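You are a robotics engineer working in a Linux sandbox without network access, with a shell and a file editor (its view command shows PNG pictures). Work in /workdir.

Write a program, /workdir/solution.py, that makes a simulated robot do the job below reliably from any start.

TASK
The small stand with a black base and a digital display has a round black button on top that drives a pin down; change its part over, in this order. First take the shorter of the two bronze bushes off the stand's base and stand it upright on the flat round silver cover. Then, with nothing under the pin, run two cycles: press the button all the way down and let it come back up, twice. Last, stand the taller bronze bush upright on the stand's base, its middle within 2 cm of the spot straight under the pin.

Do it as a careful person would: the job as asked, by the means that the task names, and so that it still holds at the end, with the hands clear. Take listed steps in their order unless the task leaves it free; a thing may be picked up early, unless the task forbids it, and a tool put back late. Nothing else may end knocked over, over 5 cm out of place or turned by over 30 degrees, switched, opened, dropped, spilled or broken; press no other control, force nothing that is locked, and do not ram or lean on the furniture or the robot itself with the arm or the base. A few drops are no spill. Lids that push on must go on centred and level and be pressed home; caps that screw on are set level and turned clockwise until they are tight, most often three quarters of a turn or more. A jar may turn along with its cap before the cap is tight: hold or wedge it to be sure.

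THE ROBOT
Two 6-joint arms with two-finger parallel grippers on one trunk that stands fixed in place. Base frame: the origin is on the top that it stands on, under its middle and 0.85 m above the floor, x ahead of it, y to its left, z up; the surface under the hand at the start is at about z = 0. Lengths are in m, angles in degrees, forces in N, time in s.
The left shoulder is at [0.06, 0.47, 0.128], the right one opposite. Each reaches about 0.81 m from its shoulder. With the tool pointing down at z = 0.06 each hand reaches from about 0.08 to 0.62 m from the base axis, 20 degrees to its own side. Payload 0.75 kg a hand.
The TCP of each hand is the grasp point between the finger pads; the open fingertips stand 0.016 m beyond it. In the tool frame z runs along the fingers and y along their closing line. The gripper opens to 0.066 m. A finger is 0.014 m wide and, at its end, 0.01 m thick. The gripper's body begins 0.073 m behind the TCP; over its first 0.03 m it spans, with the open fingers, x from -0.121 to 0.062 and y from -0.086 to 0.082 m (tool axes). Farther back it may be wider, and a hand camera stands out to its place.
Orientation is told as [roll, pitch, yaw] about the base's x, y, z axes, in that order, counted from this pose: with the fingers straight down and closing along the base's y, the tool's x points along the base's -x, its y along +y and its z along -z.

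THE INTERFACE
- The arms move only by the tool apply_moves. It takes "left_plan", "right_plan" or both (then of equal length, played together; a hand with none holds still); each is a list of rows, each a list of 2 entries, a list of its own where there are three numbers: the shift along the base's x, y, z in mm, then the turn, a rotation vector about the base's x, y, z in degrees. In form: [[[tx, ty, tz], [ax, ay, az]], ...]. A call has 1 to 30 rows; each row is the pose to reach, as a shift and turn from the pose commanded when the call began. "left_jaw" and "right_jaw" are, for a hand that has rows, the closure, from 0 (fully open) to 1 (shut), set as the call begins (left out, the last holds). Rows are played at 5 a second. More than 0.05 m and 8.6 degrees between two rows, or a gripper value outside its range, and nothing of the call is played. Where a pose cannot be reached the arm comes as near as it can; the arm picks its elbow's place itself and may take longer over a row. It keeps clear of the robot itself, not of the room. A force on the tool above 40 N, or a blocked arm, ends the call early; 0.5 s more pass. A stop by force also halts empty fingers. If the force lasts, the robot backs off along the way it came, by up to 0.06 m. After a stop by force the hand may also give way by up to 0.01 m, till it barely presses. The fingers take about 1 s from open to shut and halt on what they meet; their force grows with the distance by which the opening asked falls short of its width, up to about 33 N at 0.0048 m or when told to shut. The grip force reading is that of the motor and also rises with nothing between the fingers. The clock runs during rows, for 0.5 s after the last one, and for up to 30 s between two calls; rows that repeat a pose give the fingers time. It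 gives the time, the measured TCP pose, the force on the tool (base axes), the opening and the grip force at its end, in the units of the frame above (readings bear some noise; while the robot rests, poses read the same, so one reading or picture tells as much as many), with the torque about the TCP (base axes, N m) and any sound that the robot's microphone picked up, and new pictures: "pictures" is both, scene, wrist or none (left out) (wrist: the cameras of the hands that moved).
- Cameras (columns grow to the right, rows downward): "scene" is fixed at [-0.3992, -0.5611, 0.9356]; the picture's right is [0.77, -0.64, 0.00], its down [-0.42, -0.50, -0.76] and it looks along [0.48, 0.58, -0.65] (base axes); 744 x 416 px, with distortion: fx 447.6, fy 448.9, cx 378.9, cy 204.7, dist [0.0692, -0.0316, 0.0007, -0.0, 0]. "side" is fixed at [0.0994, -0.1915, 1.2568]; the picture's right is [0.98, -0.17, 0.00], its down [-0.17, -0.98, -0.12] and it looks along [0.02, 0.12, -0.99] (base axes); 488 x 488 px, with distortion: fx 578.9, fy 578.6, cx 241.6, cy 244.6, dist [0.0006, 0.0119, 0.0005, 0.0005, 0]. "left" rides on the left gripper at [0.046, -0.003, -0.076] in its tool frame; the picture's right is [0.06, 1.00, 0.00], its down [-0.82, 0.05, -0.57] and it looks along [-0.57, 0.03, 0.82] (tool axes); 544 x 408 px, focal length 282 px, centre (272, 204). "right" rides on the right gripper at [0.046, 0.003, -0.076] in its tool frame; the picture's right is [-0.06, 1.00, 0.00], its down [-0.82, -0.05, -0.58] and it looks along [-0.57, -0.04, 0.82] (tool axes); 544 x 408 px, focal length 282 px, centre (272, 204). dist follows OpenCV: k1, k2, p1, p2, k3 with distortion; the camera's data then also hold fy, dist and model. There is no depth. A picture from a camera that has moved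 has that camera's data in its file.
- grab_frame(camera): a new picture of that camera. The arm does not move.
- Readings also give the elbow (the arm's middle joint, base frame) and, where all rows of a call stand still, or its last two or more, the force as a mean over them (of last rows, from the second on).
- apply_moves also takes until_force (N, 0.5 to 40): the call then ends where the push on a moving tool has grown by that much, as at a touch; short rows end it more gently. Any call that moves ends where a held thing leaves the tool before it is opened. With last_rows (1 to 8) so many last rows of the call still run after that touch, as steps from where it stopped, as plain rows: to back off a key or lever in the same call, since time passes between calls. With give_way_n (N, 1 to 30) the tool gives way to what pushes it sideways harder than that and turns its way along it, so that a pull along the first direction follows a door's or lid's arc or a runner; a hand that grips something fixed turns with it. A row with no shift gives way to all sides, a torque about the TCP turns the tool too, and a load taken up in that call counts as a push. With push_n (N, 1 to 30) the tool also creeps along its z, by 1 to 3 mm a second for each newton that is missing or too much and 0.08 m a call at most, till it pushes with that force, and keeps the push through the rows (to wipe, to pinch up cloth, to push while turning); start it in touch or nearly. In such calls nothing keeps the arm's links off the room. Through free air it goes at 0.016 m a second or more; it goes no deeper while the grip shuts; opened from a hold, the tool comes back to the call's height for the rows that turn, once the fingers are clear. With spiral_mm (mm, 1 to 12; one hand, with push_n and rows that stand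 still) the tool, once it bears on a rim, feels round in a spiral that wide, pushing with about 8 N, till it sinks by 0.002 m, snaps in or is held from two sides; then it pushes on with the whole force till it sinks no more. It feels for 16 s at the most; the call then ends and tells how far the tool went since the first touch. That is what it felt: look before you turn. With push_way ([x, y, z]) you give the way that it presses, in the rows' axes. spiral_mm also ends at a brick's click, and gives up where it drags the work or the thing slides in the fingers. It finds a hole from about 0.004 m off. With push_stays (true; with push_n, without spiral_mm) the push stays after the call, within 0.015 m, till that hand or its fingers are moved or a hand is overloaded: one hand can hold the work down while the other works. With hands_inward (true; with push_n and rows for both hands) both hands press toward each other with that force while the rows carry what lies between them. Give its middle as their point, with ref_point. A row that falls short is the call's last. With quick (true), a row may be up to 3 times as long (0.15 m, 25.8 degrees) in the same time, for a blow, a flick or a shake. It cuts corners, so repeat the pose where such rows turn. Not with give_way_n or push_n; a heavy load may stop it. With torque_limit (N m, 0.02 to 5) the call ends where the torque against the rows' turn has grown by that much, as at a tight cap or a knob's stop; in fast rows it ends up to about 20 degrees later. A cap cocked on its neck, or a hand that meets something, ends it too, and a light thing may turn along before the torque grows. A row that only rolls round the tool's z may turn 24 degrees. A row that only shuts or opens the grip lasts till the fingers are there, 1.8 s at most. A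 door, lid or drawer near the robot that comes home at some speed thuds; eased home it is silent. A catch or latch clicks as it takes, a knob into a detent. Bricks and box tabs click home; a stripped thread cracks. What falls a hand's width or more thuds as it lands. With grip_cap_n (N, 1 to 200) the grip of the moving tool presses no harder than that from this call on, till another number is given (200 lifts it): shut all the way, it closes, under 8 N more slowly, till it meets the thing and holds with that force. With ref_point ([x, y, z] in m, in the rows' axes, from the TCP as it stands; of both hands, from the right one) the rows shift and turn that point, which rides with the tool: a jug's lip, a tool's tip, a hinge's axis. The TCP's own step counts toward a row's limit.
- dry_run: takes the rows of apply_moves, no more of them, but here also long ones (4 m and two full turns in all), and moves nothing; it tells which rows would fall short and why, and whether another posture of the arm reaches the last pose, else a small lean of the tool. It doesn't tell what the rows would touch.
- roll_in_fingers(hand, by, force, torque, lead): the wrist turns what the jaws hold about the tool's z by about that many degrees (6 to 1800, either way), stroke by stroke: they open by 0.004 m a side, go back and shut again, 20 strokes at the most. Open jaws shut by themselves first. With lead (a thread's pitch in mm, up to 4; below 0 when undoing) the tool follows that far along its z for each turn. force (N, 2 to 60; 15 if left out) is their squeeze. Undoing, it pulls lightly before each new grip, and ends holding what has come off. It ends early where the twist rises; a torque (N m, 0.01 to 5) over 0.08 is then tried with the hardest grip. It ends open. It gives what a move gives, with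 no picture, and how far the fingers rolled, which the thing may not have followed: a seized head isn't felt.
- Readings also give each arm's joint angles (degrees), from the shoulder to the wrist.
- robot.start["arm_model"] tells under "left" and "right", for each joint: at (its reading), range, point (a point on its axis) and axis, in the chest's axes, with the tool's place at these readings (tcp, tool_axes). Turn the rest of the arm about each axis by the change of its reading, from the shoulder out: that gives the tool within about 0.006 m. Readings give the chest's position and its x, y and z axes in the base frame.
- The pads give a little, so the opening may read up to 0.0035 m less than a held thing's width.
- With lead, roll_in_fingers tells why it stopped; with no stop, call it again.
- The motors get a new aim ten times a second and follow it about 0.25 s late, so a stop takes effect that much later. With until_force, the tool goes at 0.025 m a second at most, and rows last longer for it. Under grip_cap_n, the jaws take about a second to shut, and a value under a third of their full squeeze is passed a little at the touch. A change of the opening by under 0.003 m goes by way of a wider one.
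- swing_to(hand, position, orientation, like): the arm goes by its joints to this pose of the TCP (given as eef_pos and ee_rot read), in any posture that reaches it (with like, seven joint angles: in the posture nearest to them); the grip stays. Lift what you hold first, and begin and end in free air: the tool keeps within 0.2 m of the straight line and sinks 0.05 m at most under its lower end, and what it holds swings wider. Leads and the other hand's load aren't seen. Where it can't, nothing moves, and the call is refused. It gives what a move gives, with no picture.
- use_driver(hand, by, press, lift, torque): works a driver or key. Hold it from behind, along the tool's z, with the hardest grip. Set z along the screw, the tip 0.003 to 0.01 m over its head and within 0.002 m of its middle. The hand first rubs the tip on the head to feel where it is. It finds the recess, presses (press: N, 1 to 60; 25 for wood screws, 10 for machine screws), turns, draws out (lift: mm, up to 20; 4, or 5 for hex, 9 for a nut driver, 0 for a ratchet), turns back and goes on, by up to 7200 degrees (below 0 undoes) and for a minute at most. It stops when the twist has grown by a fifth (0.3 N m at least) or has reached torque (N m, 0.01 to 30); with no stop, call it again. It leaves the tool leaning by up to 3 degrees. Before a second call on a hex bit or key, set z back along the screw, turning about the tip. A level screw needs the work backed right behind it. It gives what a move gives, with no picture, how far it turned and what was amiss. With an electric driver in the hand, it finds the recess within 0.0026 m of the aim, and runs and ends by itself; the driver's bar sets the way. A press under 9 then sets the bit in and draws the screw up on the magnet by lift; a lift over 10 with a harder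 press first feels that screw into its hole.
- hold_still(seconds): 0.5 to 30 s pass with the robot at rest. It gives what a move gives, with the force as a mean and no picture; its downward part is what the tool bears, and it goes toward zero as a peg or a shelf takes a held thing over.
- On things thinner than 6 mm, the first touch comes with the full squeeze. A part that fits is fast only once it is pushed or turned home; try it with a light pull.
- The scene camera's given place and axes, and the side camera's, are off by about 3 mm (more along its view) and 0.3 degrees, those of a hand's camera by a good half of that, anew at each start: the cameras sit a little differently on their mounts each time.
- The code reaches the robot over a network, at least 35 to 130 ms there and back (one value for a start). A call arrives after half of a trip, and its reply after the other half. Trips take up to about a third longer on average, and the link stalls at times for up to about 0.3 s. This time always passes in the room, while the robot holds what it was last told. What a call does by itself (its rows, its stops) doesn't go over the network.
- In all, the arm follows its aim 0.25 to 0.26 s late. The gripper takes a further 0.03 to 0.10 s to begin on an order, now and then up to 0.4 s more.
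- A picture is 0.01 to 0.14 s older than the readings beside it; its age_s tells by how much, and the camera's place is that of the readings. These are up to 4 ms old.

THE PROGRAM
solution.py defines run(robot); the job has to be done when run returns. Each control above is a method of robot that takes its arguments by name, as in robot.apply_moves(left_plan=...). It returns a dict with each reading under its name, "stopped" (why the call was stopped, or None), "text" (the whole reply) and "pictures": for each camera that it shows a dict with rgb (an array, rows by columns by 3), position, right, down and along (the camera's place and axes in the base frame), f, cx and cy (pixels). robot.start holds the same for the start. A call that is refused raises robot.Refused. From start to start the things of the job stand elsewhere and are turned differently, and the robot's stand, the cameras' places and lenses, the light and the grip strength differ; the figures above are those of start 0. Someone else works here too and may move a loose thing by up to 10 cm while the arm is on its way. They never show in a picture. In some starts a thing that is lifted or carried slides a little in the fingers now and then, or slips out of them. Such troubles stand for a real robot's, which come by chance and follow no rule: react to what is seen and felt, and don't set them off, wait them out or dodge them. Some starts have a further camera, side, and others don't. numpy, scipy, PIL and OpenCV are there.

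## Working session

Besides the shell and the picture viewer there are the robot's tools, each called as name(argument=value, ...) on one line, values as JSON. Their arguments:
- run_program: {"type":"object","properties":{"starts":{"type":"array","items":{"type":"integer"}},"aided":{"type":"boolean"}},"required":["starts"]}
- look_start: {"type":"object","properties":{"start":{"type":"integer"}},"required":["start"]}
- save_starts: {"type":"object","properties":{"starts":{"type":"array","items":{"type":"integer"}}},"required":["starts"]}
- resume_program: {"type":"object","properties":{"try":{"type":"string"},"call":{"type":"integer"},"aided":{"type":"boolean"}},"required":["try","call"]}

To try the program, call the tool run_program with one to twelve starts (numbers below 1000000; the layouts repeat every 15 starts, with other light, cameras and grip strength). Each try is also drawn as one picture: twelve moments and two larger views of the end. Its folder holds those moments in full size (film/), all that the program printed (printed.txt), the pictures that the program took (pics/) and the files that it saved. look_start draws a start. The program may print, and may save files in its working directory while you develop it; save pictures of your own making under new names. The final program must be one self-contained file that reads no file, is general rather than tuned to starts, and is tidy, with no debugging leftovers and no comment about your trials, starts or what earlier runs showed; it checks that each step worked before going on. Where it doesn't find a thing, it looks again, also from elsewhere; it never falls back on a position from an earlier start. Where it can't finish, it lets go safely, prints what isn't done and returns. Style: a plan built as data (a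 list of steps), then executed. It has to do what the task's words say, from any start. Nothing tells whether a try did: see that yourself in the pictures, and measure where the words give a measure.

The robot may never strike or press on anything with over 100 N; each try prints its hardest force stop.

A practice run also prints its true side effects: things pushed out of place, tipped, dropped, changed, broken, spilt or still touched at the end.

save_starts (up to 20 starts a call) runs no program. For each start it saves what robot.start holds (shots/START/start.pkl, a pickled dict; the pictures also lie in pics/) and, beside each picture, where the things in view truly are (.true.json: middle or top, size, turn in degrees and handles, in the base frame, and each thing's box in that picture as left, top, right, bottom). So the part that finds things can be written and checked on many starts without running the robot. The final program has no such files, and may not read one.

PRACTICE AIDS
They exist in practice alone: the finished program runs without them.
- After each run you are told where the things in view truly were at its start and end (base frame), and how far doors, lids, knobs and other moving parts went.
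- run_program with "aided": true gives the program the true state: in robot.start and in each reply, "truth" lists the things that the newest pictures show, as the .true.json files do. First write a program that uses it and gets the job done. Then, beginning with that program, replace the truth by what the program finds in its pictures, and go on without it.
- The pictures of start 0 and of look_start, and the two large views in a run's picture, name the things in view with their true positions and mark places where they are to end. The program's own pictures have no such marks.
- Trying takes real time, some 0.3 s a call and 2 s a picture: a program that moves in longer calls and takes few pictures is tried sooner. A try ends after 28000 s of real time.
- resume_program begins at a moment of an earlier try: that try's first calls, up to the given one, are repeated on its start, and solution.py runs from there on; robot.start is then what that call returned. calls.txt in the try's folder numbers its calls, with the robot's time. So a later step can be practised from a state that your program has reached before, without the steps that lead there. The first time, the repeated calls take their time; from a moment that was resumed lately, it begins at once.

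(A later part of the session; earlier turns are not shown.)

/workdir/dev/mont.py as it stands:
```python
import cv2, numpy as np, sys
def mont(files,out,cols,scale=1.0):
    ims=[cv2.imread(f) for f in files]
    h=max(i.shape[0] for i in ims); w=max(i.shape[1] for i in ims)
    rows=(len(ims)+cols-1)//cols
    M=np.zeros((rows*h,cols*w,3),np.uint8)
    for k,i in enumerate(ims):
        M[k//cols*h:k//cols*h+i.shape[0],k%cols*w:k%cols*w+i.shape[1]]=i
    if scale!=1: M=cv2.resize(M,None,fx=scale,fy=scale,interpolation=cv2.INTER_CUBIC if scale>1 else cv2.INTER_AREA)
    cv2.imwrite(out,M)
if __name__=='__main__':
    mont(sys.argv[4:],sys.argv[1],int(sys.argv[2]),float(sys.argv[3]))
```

View /workdir/dev/m1.png

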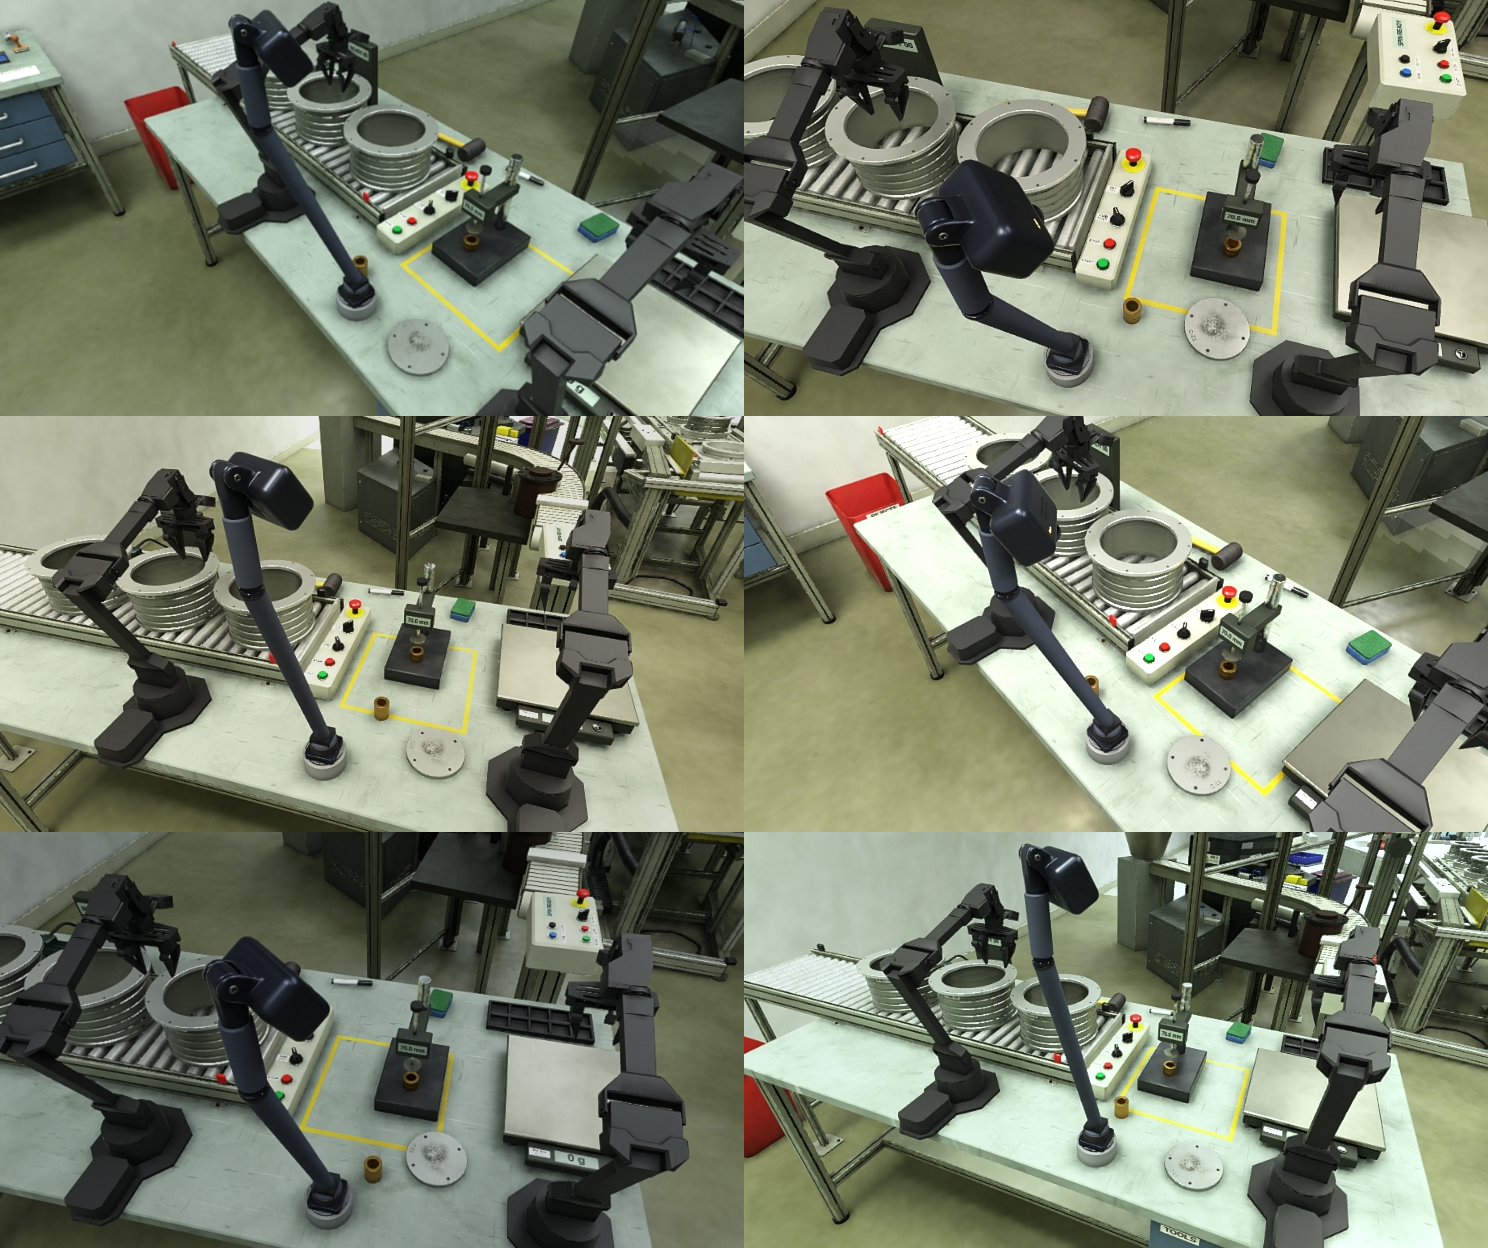

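View /workdir/dev/m2.png

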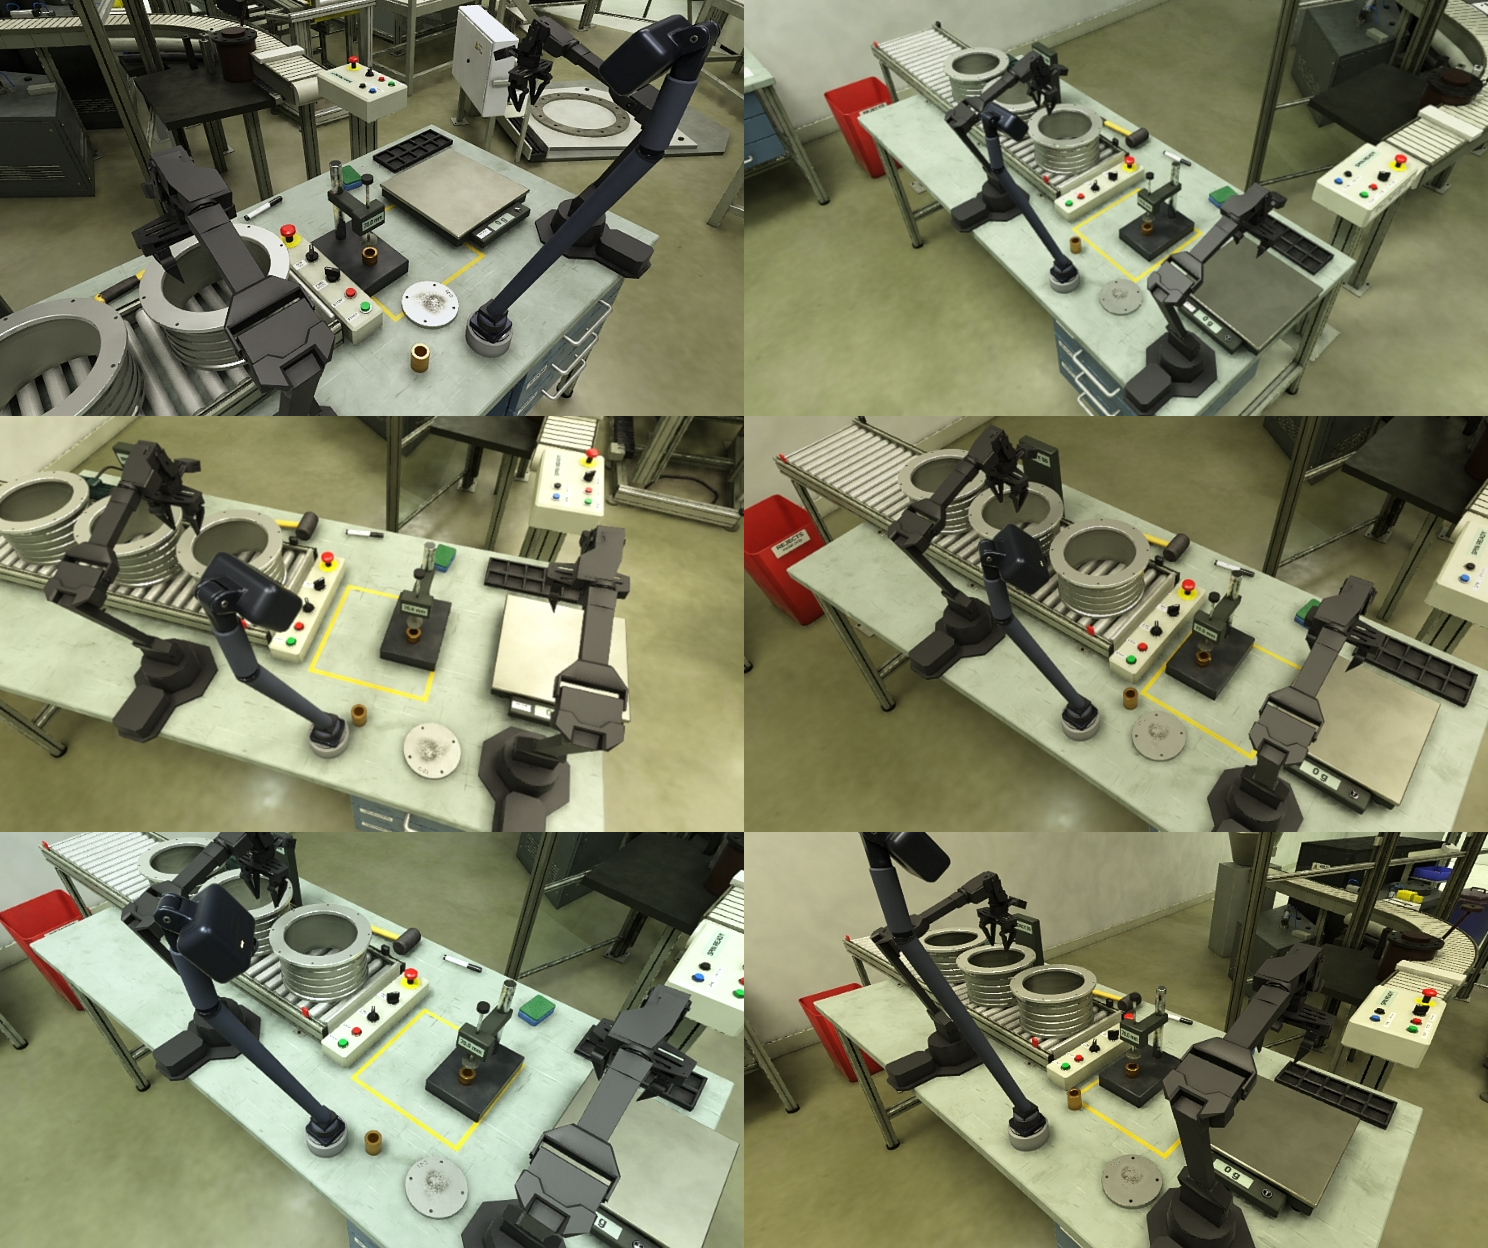

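View /workdir/dev/m3.png

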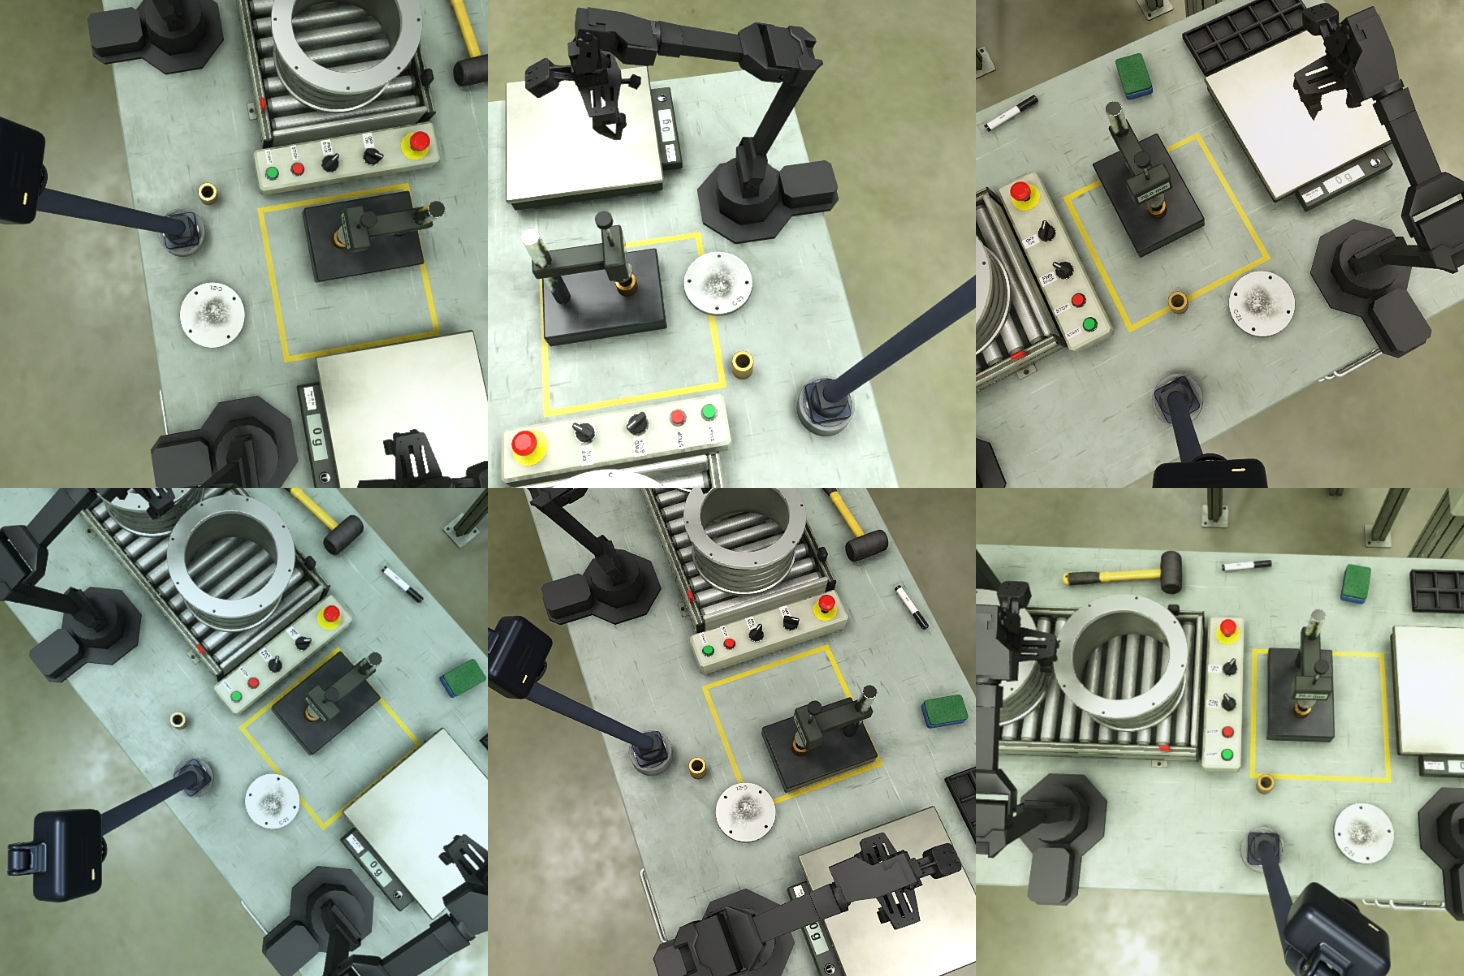

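save_starts(starts=[20,21,22,23,24,25,26,27,28,29,30,31,32,33,34,35,36,37,38,39])

```text
shots/20: start.pkl, pics/000_scene.true.json, pics/000_right.true.json, pics/000_left.true.json, pics/000_side.true.json
shots/21: start.pkl, pics/000_scene.true.json, pics/000_right.true.json, pics/000_left.true.json, pics/000_side.true.json
shots/22: start.pkl, pics/000_scene.true.json, pics/000_right.true.json, pics/000_left.true.json, pics/000_side.true.json
shots/23: start.pkl, pics/000_scene.true.json, pics/000_right.true.json, pics/000_left.true.json, pics/000_side.true.json
shots/24: start.pkl, pics/000_scene.true.json, pics/000_right.true.json, pics/000_left.true.json, pics/000_side.true.json
shots/25: start.pkl, pics/000_scene.true.json, pics/000_right.true.json, pics/000_left.true.json, pics/000_side.true.json
shots/26: start.pkl, pics/000_scene.true.json, pics/000_right.true.json, pics/000_left.true.json, pics/000_side.true.json
shots/27: start.pkl, pics/000_scene.true.json, pics/000_right.true.json, pics/000_left.true.json, pics/000_side.true.json
shots/28: start.pkl, pics/000_scene.true.json, pics/000_right.true.json, pics/000_left.true.json, pics/000_side.true.json
shots/29: start.pkl, pics/000_scene.true.json, pics/000_right.true.json, pics/000_left.true.json, pics/000_side.true.json
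shots/30: start.pkl, pics/000_scene.true.json, pics/000_right.true.json, pics/000_left.true.json, pics/000_side.true.json
shots/31: start.pkl, pics/000_scene.true.json, pics/000_right.true.json, pics/000_left.true.json, pics/000_side.true.json
shots/32: start.pkl, pics/000_scene.true.json, pics/000_right.true.json, pics/000_left.true.json, pics/000_side.true.json
shots/33: start.pkl, pics/000_scene.true.json, pics/000_right.true.json, pics/000_left.true.json, pics/000_side.true.json
shots/34: start.pkl, pics/000_scene.true.json, pics/000_right.true.json, pics/000_left.true.json, pics/000_side.true.json
shots/35: start.pkl, pics/000_scene.true.json, pics/000_right.true.json, pics/000_left.true.json, pics/000_side.true.json
shots/36: start.pkl, pics/000_scene.true.json, pics/000_right.true.json, pics/000_left.true.json, pics/000_side.true.json
shots/37: start.pkl, pics/000_scene.true.json, pics/000_right.true.json, pics/000_left.true.json, pics/000_side.true.json
shots/38: start.pkl, pics/000_scene.true.json, pics/000_right.true.json, pics/000_left.true.json, pics/000_side.true.json
shots/39: start.pkl, pics/000_scene.true.json, pics/000_right.true.json, pics/000_left.true.json, pics/000_side.true.json
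```

```bash
cd /workdir; cat > dev/geo.py <<'E'
import numpy as np, cv2, pickle, json
def proj(p,X):
    X=np.atleast_2d(np.asarray(X,float))-np.asarray(p['position'])
    R=np.array([p['right'],p['down'],p['along']])
    c=X@R.T
    x=c[:,0]/c[:,2]; y=c[:,1]/c[:,2]
    if 'dist' in p:
        k1,k2,p1,p2,k3=p['dist']; r2=x*x+y*y
        g=1+k1*r2+k2*r2**2+k3*r2**3
        x,y=x*g+2*p1*x*y+p2*(r2+2*x*x), y*g+p1*(r2+2*y*y)+2*p2*x*y
    return np.stack([p['f']*x+p['cx'],p.get('fy',p['f'])*y+p['cy']],1)
def load(s):
    st=pickle.load(open(f'/workdir/shots/{s}/start.pkl','rb'))
    T={}
    for cam in st['pictures']:
        for x in json.load(open(f'/workdir/shots/{s}/pics/000_{cam}.true.json'))['things']:
            n=x['name']
            if n=='bronze bush': n='tall' if x['size'][2]>.04 else 'short'
            T[n]=x
    return st,T
E
cat > dev/crop.py <<'E'
import sys; sys.path.insert(0,'dev')
from geo import *
ims=[]
for s,cam in [(1,'scene'),(1,'side'),(6,'scene'),(3,'scene'),(10,'scene'),(2,'side')]:
    st,T=load(s); p=st['pictures'][cam]
    c=np.array(T['gauge table']['top'])+[0.04,0,0.1]
    u,v=proj(p,c)[0].astype(int)
    im=cv2.copyMakeBorder(p['rgb'][...,::-1],100,100,100,100,0)[v+20:v+180,u+20:u+180]
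    ims.append(cv2.resize(im,None,fx=3.2,fy=3.2,interpolation=cv2.INTER_CUBIC))
cv2.imwrite('dev/m1.png',np.vstack([np.hstack(ims[:3]),np.hstack(ims[3:])]))
E
python3 dev/crop.py
```

```text
(no output)
```

View /workdir/dev/m1.png

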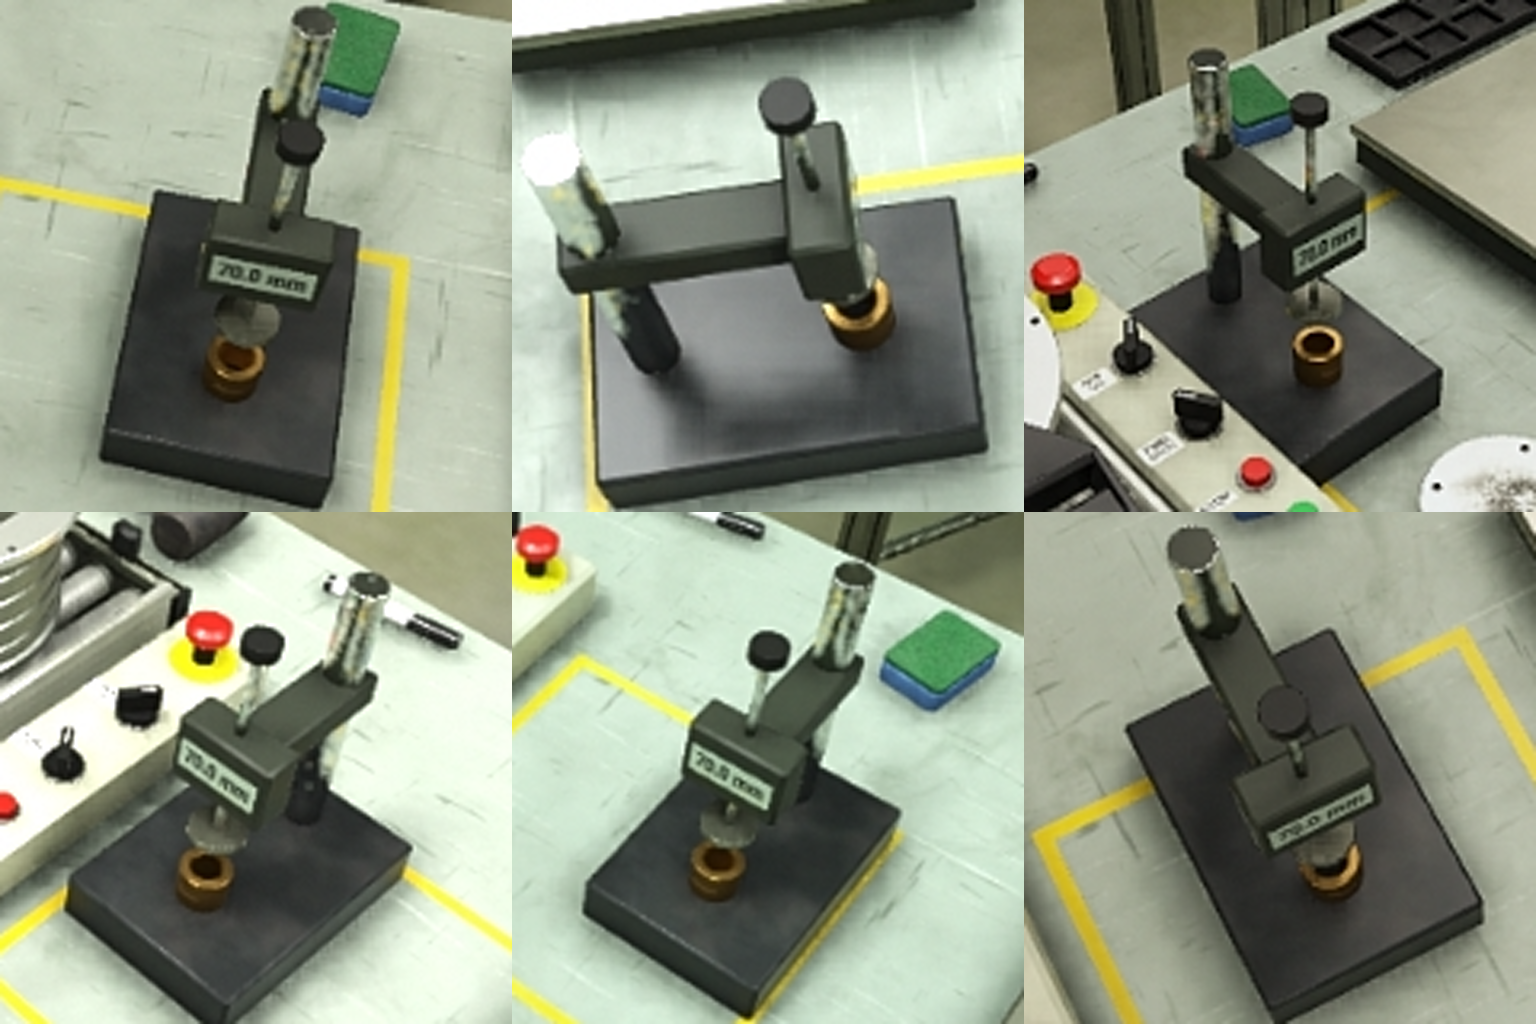

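```bash
cd /workdir; python3 - <<'E'
import sys; sys.path.insert(0,'dev')
from geo import *
for s in range(40):
    st,T=load(s); P=st['pictures']
    print(s, np.round(P['scene']['position'],2), round(P['scene']['f']), '|', np.round(P['side']['position'],2), round(P['side']['f']), P['side']['rgb'].shape, '|', P['right']['f'], P['right']['rgb'].shape, sorted(k for k in T if 'roller' not in k and k not in('tall','short','bearing cover','gauge table','gauge plunger')))
E
cat > dev/lib0.py <<'E'
import numpy as np, cv2, pickle, json
from scipy.spatial.transform import Rotation as Rot
R0=np.diag([-1.,1,-1])
def Rz(a): return Rot.from_euler('z',a,degrees=True).as_matrix()
def Ry(a): return Rot.from_euler('y',a,degrees=True).as_matrix()
def tool(az,tilt,roll=0): return Rz(az)@Ry(180-tilt)@Rz(roll)
def rpy(R): return Rot.from_matrix(R@R0).as_euler('xyz',degrees=True).tolist()
class Bot:
    def __init__(s,robot):
        s.r=robot; s.last=robot.start; s.cmd={h:s.pose(h) for h in('left','right')}; s.log=[]
    def pose(s,h):
        return np.array(s.last[h+'_eef_pos']), Rot.from_euler('xyz',s.last[h+'_ee_rot'],degrees=True).as_matrix()@R0
    def go(s,h,p,R,step=0.03,turn=7,hold=1,**kw):
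        p0,Q=s.cmd[h]; p=np.array(p,float)
        rv=Rot.from_matrix(R@Q.T).as_rotvec(degrees=True)
        n=int(max(1,np.ceil(np.linalg.norm(p-p0)/step),np.ceil(np.linalg.norm(rv)/turn)))
        assert n+hold<=30,n
        rows=[[((p-p0)*1000*min(k,n)/n).tolist(),(rv*min(k,n)/n).tolist()] for k in range(1,n+1+hold)]
        s.last=s.r.apply_moves(**{h+'_plan':rows},**kw); s.cmd[h]=(p,R); s.show(h)
    def swing(s,h,p,R,**kw):
        s.last=s.r.swing_to(hand=h,position=list(map(float,p)),orientation=rpy(R),**kw); s.cmd[h]=(np.array(p,float),R); s.show(h)
    def show(s,h):
        p,R=s.pose(h); c,Q=s.cmd[h]; L=s.last
        print('t',L['time_s'],h,np.round(p,4),'err mm',np.round((p-c)*1000,1),'deg',np.round(Rot.from_matrix(R@Q.T).as_rotvec(degrees=True),1),'q',L[h+'_joint angles'],'F',L[h+'_ft_force'],'op',L[h+'_opening'],L[h+'_grip_force'],L['stopped'])
    def pic(s,cam,tag=''):
        r=s.r.grab_frame(camera=cam); p=r['pictures'][cam]
        s.log.append(dict(cam=cam,tag=tag,pic=p,read={k:v for k,v in s.last.items() if k!='pictures'}))
        return p
    def save(s): pickle.dump(s.log,open('log.pkl','wb'))
E
```

```text
0 [-0.4  -0.56  0.94] 448 | [ 0.1  -0.19  1.26] 579 (488, 488, 3) | 282.4 (408, 544, 3) ['bench scale', 'metal ring', 'tare button']
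1 [-0.36 -0.21  1.06] 520 | [0.23 0.28 1.2 ] 652 (488, 488, 3) | 282.4 (408, 544, 3) ['height gauge', 'metal ring']
2 [-0.57 -0.28  0.87] 430 | [-0.05 -0.06  1.23] 586 (488, 488, 3) | 282.4 (408, 544, 3) ['bench scale', 'metal ring', 'tare button']
3 [-0.37 -0.47  1.01] 494 | [ 0.08 -0.09  1.27] 492 (488, 488, 3) | 282.4 (408, 544, 3) ['bench scale', 'metal ring', 'tare button']
4 [-0.47 -0.21  0.99] 486 | [ 0.02 -0.49  1.5 ] 652 (488, 488, 3) | 282.4 (408, 544, 3) ['bench scale', 'metal ring', 'tare button']
5 [-0.66 -0.33  0.81] 418 | [-0.08  0.1   1.25] 527 (488, 488, 3) | 282.4 (408, 544, 3) ['bench scale', 'metal ring', 'tare button']
6 [-0.31  0.6   0.89] 451 | [ 0.34 -0.28  1.19] 652 (488, 488, 3) | 282.4 (408, 544, 3) ['bench scale', 'metal ring', 'tare button']
7 [-0.66 -1.01  1.45] 557 | [ 0.17 -0.15  1.25] 648 (488, 488, 3) | 282.4 (408, 544, 3) ['bench scale', 'metal ring', 'tare button', 'track direction switch']
8 [-0.41 -0.26  1.08] 449 | [0.4  0.23 1.19] 646 (488, 488, 3) | 282.4 (408, 544, 3) ['bench scale', 'metal ring', 'tare button']
9 [-0.56 -0.53  1.29] 557 | [-0.04 -0.01  1.25] 652 (488, 488, 3) | 282.4 (408, 544, 3) ['bench scale', 'metal ring', 'tare button']
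10 [-0.36 -0.45  1.01] 467 | [0.06 0.08 1.26] 652 (488, 488, 3) | 282.4 (408, 544, 3) ['bench scale', 'metal ring']
11 [-0.41 -0.66  0.79] 397 | [-0.02  0.21  1.24] 652 (488, 488, 3) | 282.4 (408, 544, 3) ['bench scale', 'metal ring', 'tare button']
12 [-0.78 -0.38  1.21] 557 | [-0.09  0.    1.25] 399 (488, 488, 3) | 282.4 (408, 544, 3) ['bench scale', 'metal ring', 'tare button']
13 [-0.42 -0.59  0.84] 454 | [-0.19 -0.11  1.21] 402 (488, 488, 3) | 282.4 (408, 544, 3) ['bench scale', 'metal ring', 'tare button']
14 [-0.36 -0.26  1.08] 487 | [0.27 0.27 1.21] 652 (488, 488, 3) | 282.4 (408, 544, 3) ['bench scale', 'metal ring']
15 [-0.66 -0.65  1.19] 557 | [ 0.17 -0.25  1.24] 596 (488, 488, 3) | 282.4 (408, 544, 3) ['bench scale', 'metal ring', 'tare button']
16 [-0.82 -0.18  1.13] 557 | [0.06 0.17 1.23] 582 (488, 488, 3) | 282.4 (408, 544, 3) ['height gauge', 'metal ring']
17 [-0.56 -0.2   0.91] 435 | [-0.02  0.04  1.24] 652 (488, 488, 3) | 282.4 (408, 544, 3) ['bench scale', 'metal ring', 'tare button']
18 [-0.4   0.69  0.77] 463 | [-0.14 -0.18  1.23] 600 (488, 488, 3) | 282.4 (408, 544, 3) ['bench scale', 'metal ring', 'tare button']
19 [-0.57 -0.47  1.27] 557 | [0.04 0.27 1.2 ] 652 (488, 488, 3) | 282.4 (408, 544, 3) ['bench scale', 'metal ring', 'tare button']
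20 [-0.54 -0.46  0.88] 415 | [0.16 0.08 1.27] 643 (488, 488, 3) | 282.4 (408, 544, 3) ['bench scale', 'metal ring', 'tare button']
21 [-0.51  0.88  1.01] 557 | [-0.1  -0.31  1.17] 652 (488, 488, 3) | 282.4 (408, 544, 3) ['bench scale', 'metal ring', 'tare button']
22 [-0.31 -0.46  1.04] 477 | [ 0.12 -0.08  1.26] 560 (488, 488, 3) | 282.4 (408, 544, 3) ['bench scale', 'metal ring', 'tare button', 'track direction switch']
23 [-0.61 -0.65  1.2 ] 557 | [ 0.15 -0.09  1.26] 536 (488, 488, 3) | 282.4 (408, 544, 3) ['bench scale', 'metal ring', 'tare button']
24 [-0.41 -0.51  0.92] 475 | [-0.06 -0.05  1.24] 597 (488, 488, 3) | 282.4 (408, 544, 3) ['bench scale', 'metal ring', 'tare button']
25 [-0.57 -0.19  0.96] 443 | [0.18 0.34 1.2 ] 642 (488, 488, 3) | 282.4 (408, 544, 3) ['bench scale', 'metal ring']
26 [-0.51 -0.29  1.  ] 431 | [ 0.05 -0.23  1.24] 608 (488, 488, 3) | 282.4 (408, 544, 3) ['bench scale', 'metal ring', 'tare button']
27 [-0.49 -0.83  1.14] 557 | [-0.08 -0.07  1.25] 359 (488, 488, 3) | 282.4 (408, 544, 3) ['bench scale', 'metal ring', 'tare button']
28 [-0.43 -0.82  1.17] 557 | [-0.22 -0.04  1.21] 407 (488, 488, 3) | 282.4 (408, 544, 3) ['bench scale', 'metal ring', 'tare button']
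29 [-0.54 -0.11  0.97] 457 | [ 0.12 -0.16  1.24] 652 (488, 488, 3) | 282.4 (408, 544, 3) ['bench scale', 'metal ring']
30 [-0.39 -0.33  1.09] 430 | [ 0.17 -0.17  1.26] 632 (488, 488, 3) | 282.4 (408, 544, 3) ['bench scale', 'metal ring']
31 [-0.58 -0.23  0.84] 460 | [0.14 0.18 1.23] 652 (488, 488, 3) | 282.4 (408, 544, 3) ['height gauge', 'metal ring']
32 [-0.38 -0.34  1.02] 432 | [0.33 0.31 1.18] 652 (488, 488, 3) | 282.4 (408, 544, 3) ['bench scale', 'metal ring', 'tare button']
33 [-0.26 -0.51  1.05] 525 | [-0.09  0.18  1.24] 499 (488, 488, 3) | 282.4 (408, 544, 3) ['bench scale', 'metal ring', 'tare button']
34 [-0.46 -0.37  0.92] 472 | [0.05 0.   1.25] 652 (488, 488, 3) | 282.4 (408, 544, 3) ['bench scale', 'metal ring', 'tare button']
35 [-0.76 -0.75  0.97] 557 | [-0.16 -0.14  1.23] 385 (488, 488, 3) | 282.4 (408, 544, 3) ['bench scale', 'metal ring', 'tare button']
36 [-0.63  0.63  1.15] 557 | [ 0.24 -0.34  1.19] 652 (488, 488, 3) | 282.4 (408, 544, 3) ['bench scale', 'metal ring']
37 [-0.44 -0.82  1.17] 557 | [-0.2  -0.18  1.2 ] 529 (488, 488, 3) | 282.4 (408, 544, 3) ['bench scale', 'metal ring', 'tare button', 'track direction switch']
38 [-0.62 -0.19  0.92] 435 | [-0.04 -0.05  1.26] 526 (488, 488, 3) | 282.4 (408, 544, 3) ['bench scale', 'metal ring', 'tare button']
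39 [-0.47 -0.27  1.01] 472 | [0.14 0.11 1.26] 652 (488, 488, 3) | 282.4 (408, 544, 3) ['bench scale', 'metal ring', 'tare button']
```

```bash
cd /workdir; cat dev/lib0.py > solution.py; cat >> solution.py <<'E'
def run(robot):
    b=Bot(robot); h='right'
    b.go(h,[0.3,-0.47,0.42],tool(0,20))
    b.swing(h,[0.22,-0.15,0.65],tool(63,90,0)); b.pic('side'); b.pic('scene')
    b.go(h,[0.22,-0.15,0.65],tool(63,90,90)); b.pic('side'); b.pic('scene')
    b.go(h,[0.22,-0.15,0.65],tool(63,90,0))
    b.swing(h,[0.22,-0.18,0.30],tool(40,50,0)); b.pic(h); b.pic('side')
    b.go(h,[0.22,-0.14,0.20],tool(25,60,0)); b.pic(h); b.pic('side')
    b.go(h,[0.25,-0.11,0.12],tool(20,65,0)); b.pic(h); b.pic('side'); b.pic('scene')
    b.go(h,[0.28,-0.09,0.09],tool(15,65,0)); b.pic(h); b.pic('side'); b.pic('scene')
    b.go(h,[0.22,-0.14,0.20],tool(25,60,0))
    b.go(h,[0.33,-0.2,0.22],tool(75,85,0)); b.pic(h)
    b.go(h,[0.33,-0.22,0.32],tool(75,85,0)); b.pic(h)
    b.save()
E
```

```text
(no output)
```

run_program(starts=[0])

```text
start 0: the program ran to its end; ended at 23 s after 27 calls; force stops 0; side effects: none; picture: runs/003_start0/film.png
truly, at the start (base frame, m): bronze bush middle [0.33, -0.074, 0.061], turned -90.0 degrees; bearing cover middle [0.035, -0.184, 0.006], turned 162.0 degrees; gauge plunger middle [0.333, -0.074, 0.203], slid to -0.0 (shut 0.0, open 0.07); bronze bush middle [0.069, 0.074, 0.025], turned 87.0 degrees; gauge table top [0.333, -0.074, 0.045], turned 180.0 degrees; metal ring middle [0.39, 0.325, 0.135], turned -100.0 degrees; metal ring middle [0.39, 0.65, 0.135], turned -86.0 degrees; twenty-eighth bench conveyor roller middle [0.39, 0.47, 0.044], turned to 0.0 degrees (shut 0.0, open 360.0); twenty-ninth bench conveyor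 roller middle [0.39, 0.424, 0.044], turned to -0.0 degrees (shut 0.0, open 360.0); twenty-seventh bench conveyor roller middle [0.39, 0.515, 0.044], turned to 0.0 degrees (shut 0.0, open 360.0); bench scale middle [0.372, -0.469, 0.03], turned -90.0 degrees; thirtieth bench conveyor roller middle [0.39, 0.378, 0.044], turned to -0.0 degrees (shut 0.0, open 360.0); twenty-sixth bench conveyor roller middle [0.39, 0.561, 0.044], turned to 0.0 degrees (shut 0.0, open 360.0); tare button middle [0.207, -0.544, 0.042], slid to -0.0 (shut 0.0, open 0.002); thirty-first bench conveyor roller middle [0.39, 0.332, 0.044], turned to -0.0 degrees (shut 0.0, open 360.0); twenty-fifth bench conveyor roller middle [0.39, 0.607, 0.044], turned to 0.0 degrees (shut 0.0, open 360.0)
truly, at the end (base frame, m): bronze bush middle [0.33, -0.074, 0.061], turned -90.0 degrees; bearing cover middle [0.035, -0.184, 0.006], turned 162.0 degrees; gauge plunger middle [0.333, -0.074, 0.203], slid to -0.0 (shut 0.0, open 0.07); bronze bush middle [0.069, 0.074, 0.025], turned 87.0 degrees; gauge table top [0.333, -0.074, 0.045], turned 180.0 degrees; height gauge middle [0.38, -0.074, 0.143], turned -90.0 degrees; metal ring middle [0.39, 0.325, 0.135], turned -100.0 degrees; metal ring middle [0.39, 0.65, 0.135], turned -86.0 degrees; twenty-eighth bench conveyor roller middle [0.39, 0.47, 0.044], turned to 0.0 degrees (shut 0.0, open 360.0); twenty-ninth bench conveyor roller middle [0.39, 0.424, 0.044], turned to -0.0 degrees (shut 0.0, open 360.0); twenty-seventh bench conveyor roller middle [0.39, 0.515, 0.044], turned to 0.0 degrees (shut 0.0, open 360.0); thirtieth bench conveyor roller middle [0.39, 0.378, 0.044], turned to -0.0 degrees (shut 0.0, open 360.0); twenty-sixth bench conveyor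 roller middle [0.39, 0.561, 0.044], turned to 0.0 degrees (shut 0.0, open 360.0); thirty-first bench conveyor roller middle [0.39, 0.332, 0.044], turned to -0.0 degrees (shut 0.0, open 360.0); twenty-fifth bench conveyor roller middle [0.39, 0.607, 0.044], turned to 0.0 degrees (shut 0.0, open 360.0); track stop button middle [0.265, 0.087, 0.067], slid to -0.0 (shut 0.0, open 0.004)
truly, parts that move: gauge plunger slides from 0 (shut) to 70 (open) mm: -0 at the start, -0 to -0 on the way, -0 at the end; twenty-eighth bench conveyor roller turns from 0 (shut) to 360 (open) degrees: 0 at the start, 0 to 0 on the way, 0 at the end; twenty-ninth bench conveyor roller turns from 0 (shut) to 360 (open) degrees: -0 at the start, -0 to -0 on the way, -0 at the end; twenty-seventh bench conveyor roller turns from 0 (shut) to 360 (open) degrees: 0 at the start, 0 to 0 on the way, 0 at the end; thirtieth bench conveyor roller turns from 0 (shut) to 360 (open) degrees: -0 at the start, -0 to -0 on the way, -0 at the end; twenty-sixth bench conveyor roller turns from 0 (shut) to 360 (open) degrees: 0 at the start, 0 to 0 on the way, 0 at the end; tare button slides from 0 (shut) to 2 (open) mm: -0 at the start, -0 to -0 on the way, -0 at the end; thirty-first bench conveyor roller turns from 0 (shut) to 360 (open) degrees: -0 at the start, -0 to -0 on the way, -0 at the end
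t 1.6 right [ 0.3035 -0.4694  0.4128] err mm [ 3.5  0.6 -7.2] deg [-0.2  1.8  0.2] q [0.4, -23.0, 0.0, 77.3, -0.3, 107.6, 0.0] F [1.0, -0.6, -8.0] op 0.0662 0.1 None
solution.py:33: UserWarning: Gimbal lock detected. Setting third angle to zero since it is not possible to uniquely determine all angles.
  b.swing(h,[0.22,-0.15,0.65],tool(63,90,0)); b.pic('side'); b.pic('scene')
t 3.6 right [ 0.222  -0.1489  0.6436] err mm [ 2.   1.1 -6.4] deg [-0.8  0.4 -0.1] q [63.6, -20.1, 0.0, 63.9, -0.9, 47.2, 0.5] F [-0.3, -5.1, -8.9] op 0.0662 0.0 None
t 7.1 right [ 0.2209 -0.1484  0.6464] err mm [ 0.9  1.6 -3.6] deg [-0.4  0.2  0. ] q [64.0, -19.9, 0.0, 63.3, -1.3, 47.1, 90.8] F [2.3, -0.5, 2.1] op 0.0662 0.1 None
t 10.6 right [ 0.2201 -0.1481  0.6455] err mm [ 0.1  1.9 -4.5] deg [-0.7  0.5  0.1] q [64.1, -19.9, 0.0, 63.2, -1.4, 47.5, 1.0] F [-4.4, -6.3, -17.9] op 0.0662 0.0 None
t 12.4 right [ 0.2211 -0.1759  0.294 ] err mm [ 1.1  4.1 -6. ] deg [-0.9  0.3 -0. ] q [77.4, -29.7, 0.0, 118.5, -34.8, 54.3, 48.3] F [4.3, 11.4, 5.6] op 0.0662 0.0 None
t 14.2 right [ 0.2212 -0.1403  0.201 ] err mm [ 1.2 -0.3  1. ] deg [0.2 0.4 0.3] q [88.8, -13.8, 0.0, 129.9, -69.8, 55.2, 102.7] F [-0.2, 1.7, 6.7] op 0.0662 0.1 None
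t 15.9 right [ 0.2489 -0.1131  0.1156] err mm [-1.1 -3.1 -4.4] deg [-1.   0.5  0.3] q [86.2, 5.9, 0.0, 130.7, -87.5, 55.6, 129.3] F [-1.3, -11.7, 2.3] op 0.0662 0.1 None
t 17.2 right [ 0.2761 -0.093   0.0849] err mm [-3.9 -3.  -5.1] deg [-0.8  0.6  0.3] q [82.7, 15.8, 0.0, 123.8, -88.5, 56.4, 133.3] F [-1.9, -12.7, 3.4] op 0.0662 0.0 None
t 19.2 right [ 0.2193 -0.1383  0.189 ] err mm [ -0.7   1.7 -11. ] deg [-1.1  0.1 -0.3] q [89.4, -11.7, 0.0, 130.2, -70.5, 55.9, 104.4] F [2.7, 13.9, -1.3] op 0.0662 0.1 None
t 20.9 right [ 0.2771 -0.17    0.2033] err mm [-52.9  30.  -16.7] deg [-10.2   8.6 -23.4] q [56.2, -25.1, 0.0, 147.4, -164.7, 14.7, 169.6] F [6.4, 12.9, -2.5] op 0.0662 0.0 None
t 22.5 right [ 0.2763 -0.1807  0.2464] err mm [-53.7  39.3 -73.6] deg [-10.9   8.8 -22.9] q [53.8, -32.3, 0.0, 142.4, -144.3, 1.8, 147.8] F [-3.0, 4.6, -9.9] op 0.0662 0.0 None
```

```bash
cd /workdir; ls runs/003_start0 runs/003_start0/pics | head -60; cat runs/003_start0/calls.txt | head -30
```

```text
runs/003_start0:
calls.txt
film
film.png
log.pkl
pics
printed.txt
solution.py

runs/003_start0/pics:
000_left.json
000_left.png
000_right.json
000_right.png
000_scene.json
000_scene.png
000_side.json
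000_side.png
003_side.json
003_side.png
004_scene.json
004_scene.png
006_side.json
006_side.png
007_scene.json
007_scene.png
011_right.json
011_right.png
012_side.json
012_side.png
014_right.json
014_right.png
015_side.json
015_side.png
017_right.json
017_right.png
018_side.json
018_side.png
019_scene.json
019_scene.png
021_right.json
021_right.png
022_side.json
022_side.png
023_scene.json
023_scene.png
026_right.json
026_right.png
029_right.json
029_right.png
1 1.6 s apply_moves
2 3.6 s swing_to
3 3.6 s grab_frame
4 3.7 s grab_frame
5 7.1 s apply_moves
6 7.2 s grab_frame
7 7.2 s grab_frame
8 10.6 s apply_moves
9 12.4 s swing_to
10 12.5 s grab_frame
11 12.6 s grab_frame
12 14.2 s apply_moves
13 14.2 s grab_frame
14 14.3 s grab_frame
15 15.9 s apply_moves
16 15.9 s grab_frame
17 16.0 s grab_frame
18 16.1 s grab_frame
19 17.2 s apply_moves
20 17.3 s grab_frame
21 17.3 s grab_frame
22 17.4 s grab_frame
23 19.2 s apply_moves
24 20.9 s apply_moves
25 21.1 s grab_frame
26 22.5 s apply_moves
27 22.5 s grab_frame
```

View /workdir/runs/003_start0/film.png

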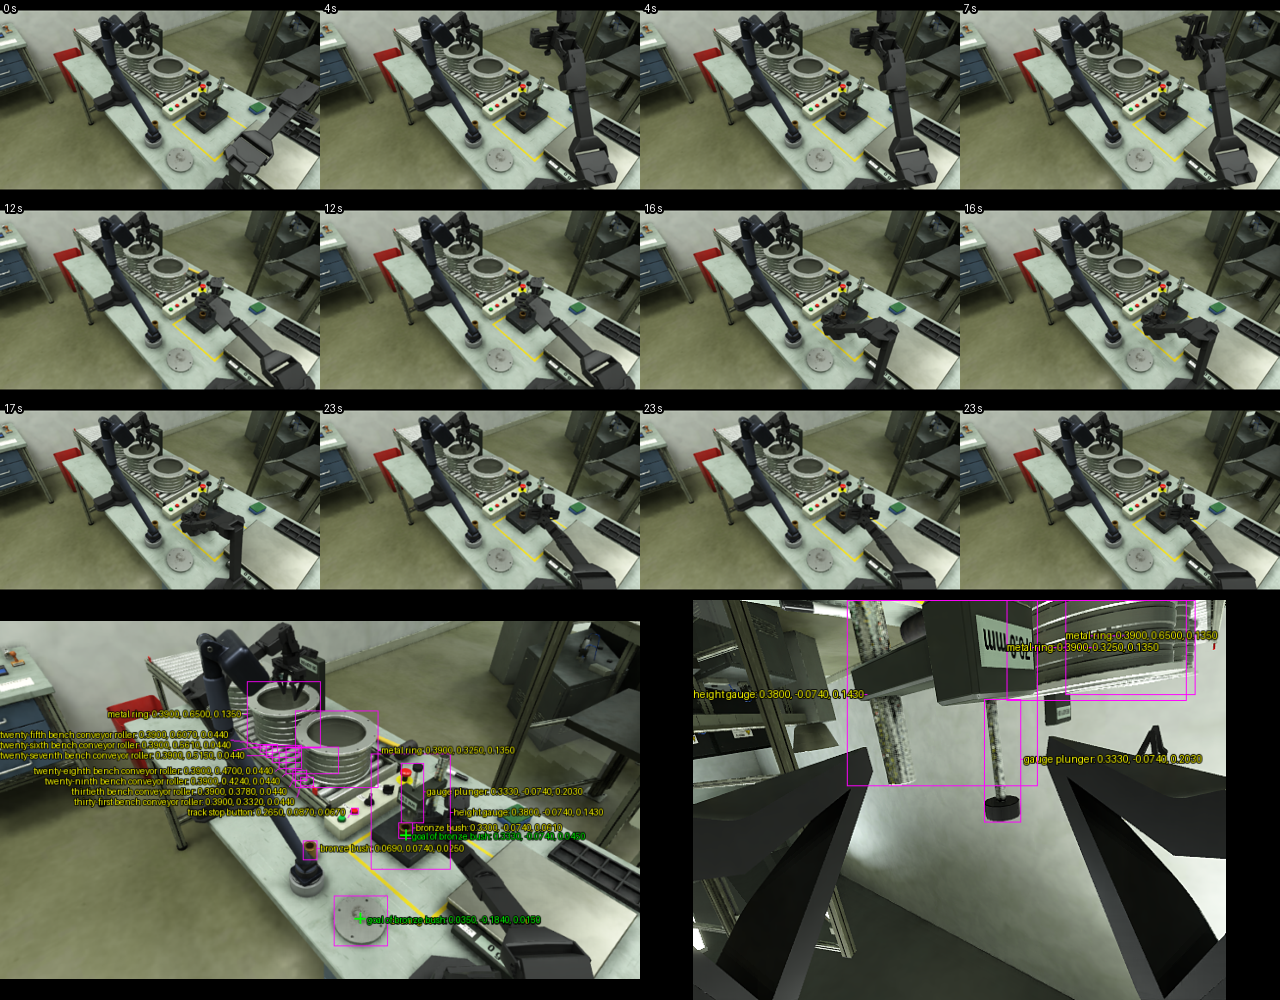

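```bash
cd /workdir/runs/003_start0/pics; python3 ../../../dev/mont.py ../../../dev/m1.png 3 1 011_right.png 014_right.png 017_right.png 021_right.png 026_right.png 029_right.png; python3 ../../../dev/mont.py ../../../dev/m2.png 2 1.6 003_side.png 006_side.png 018_side.png 022_side.png
```

```text
(no output)
```

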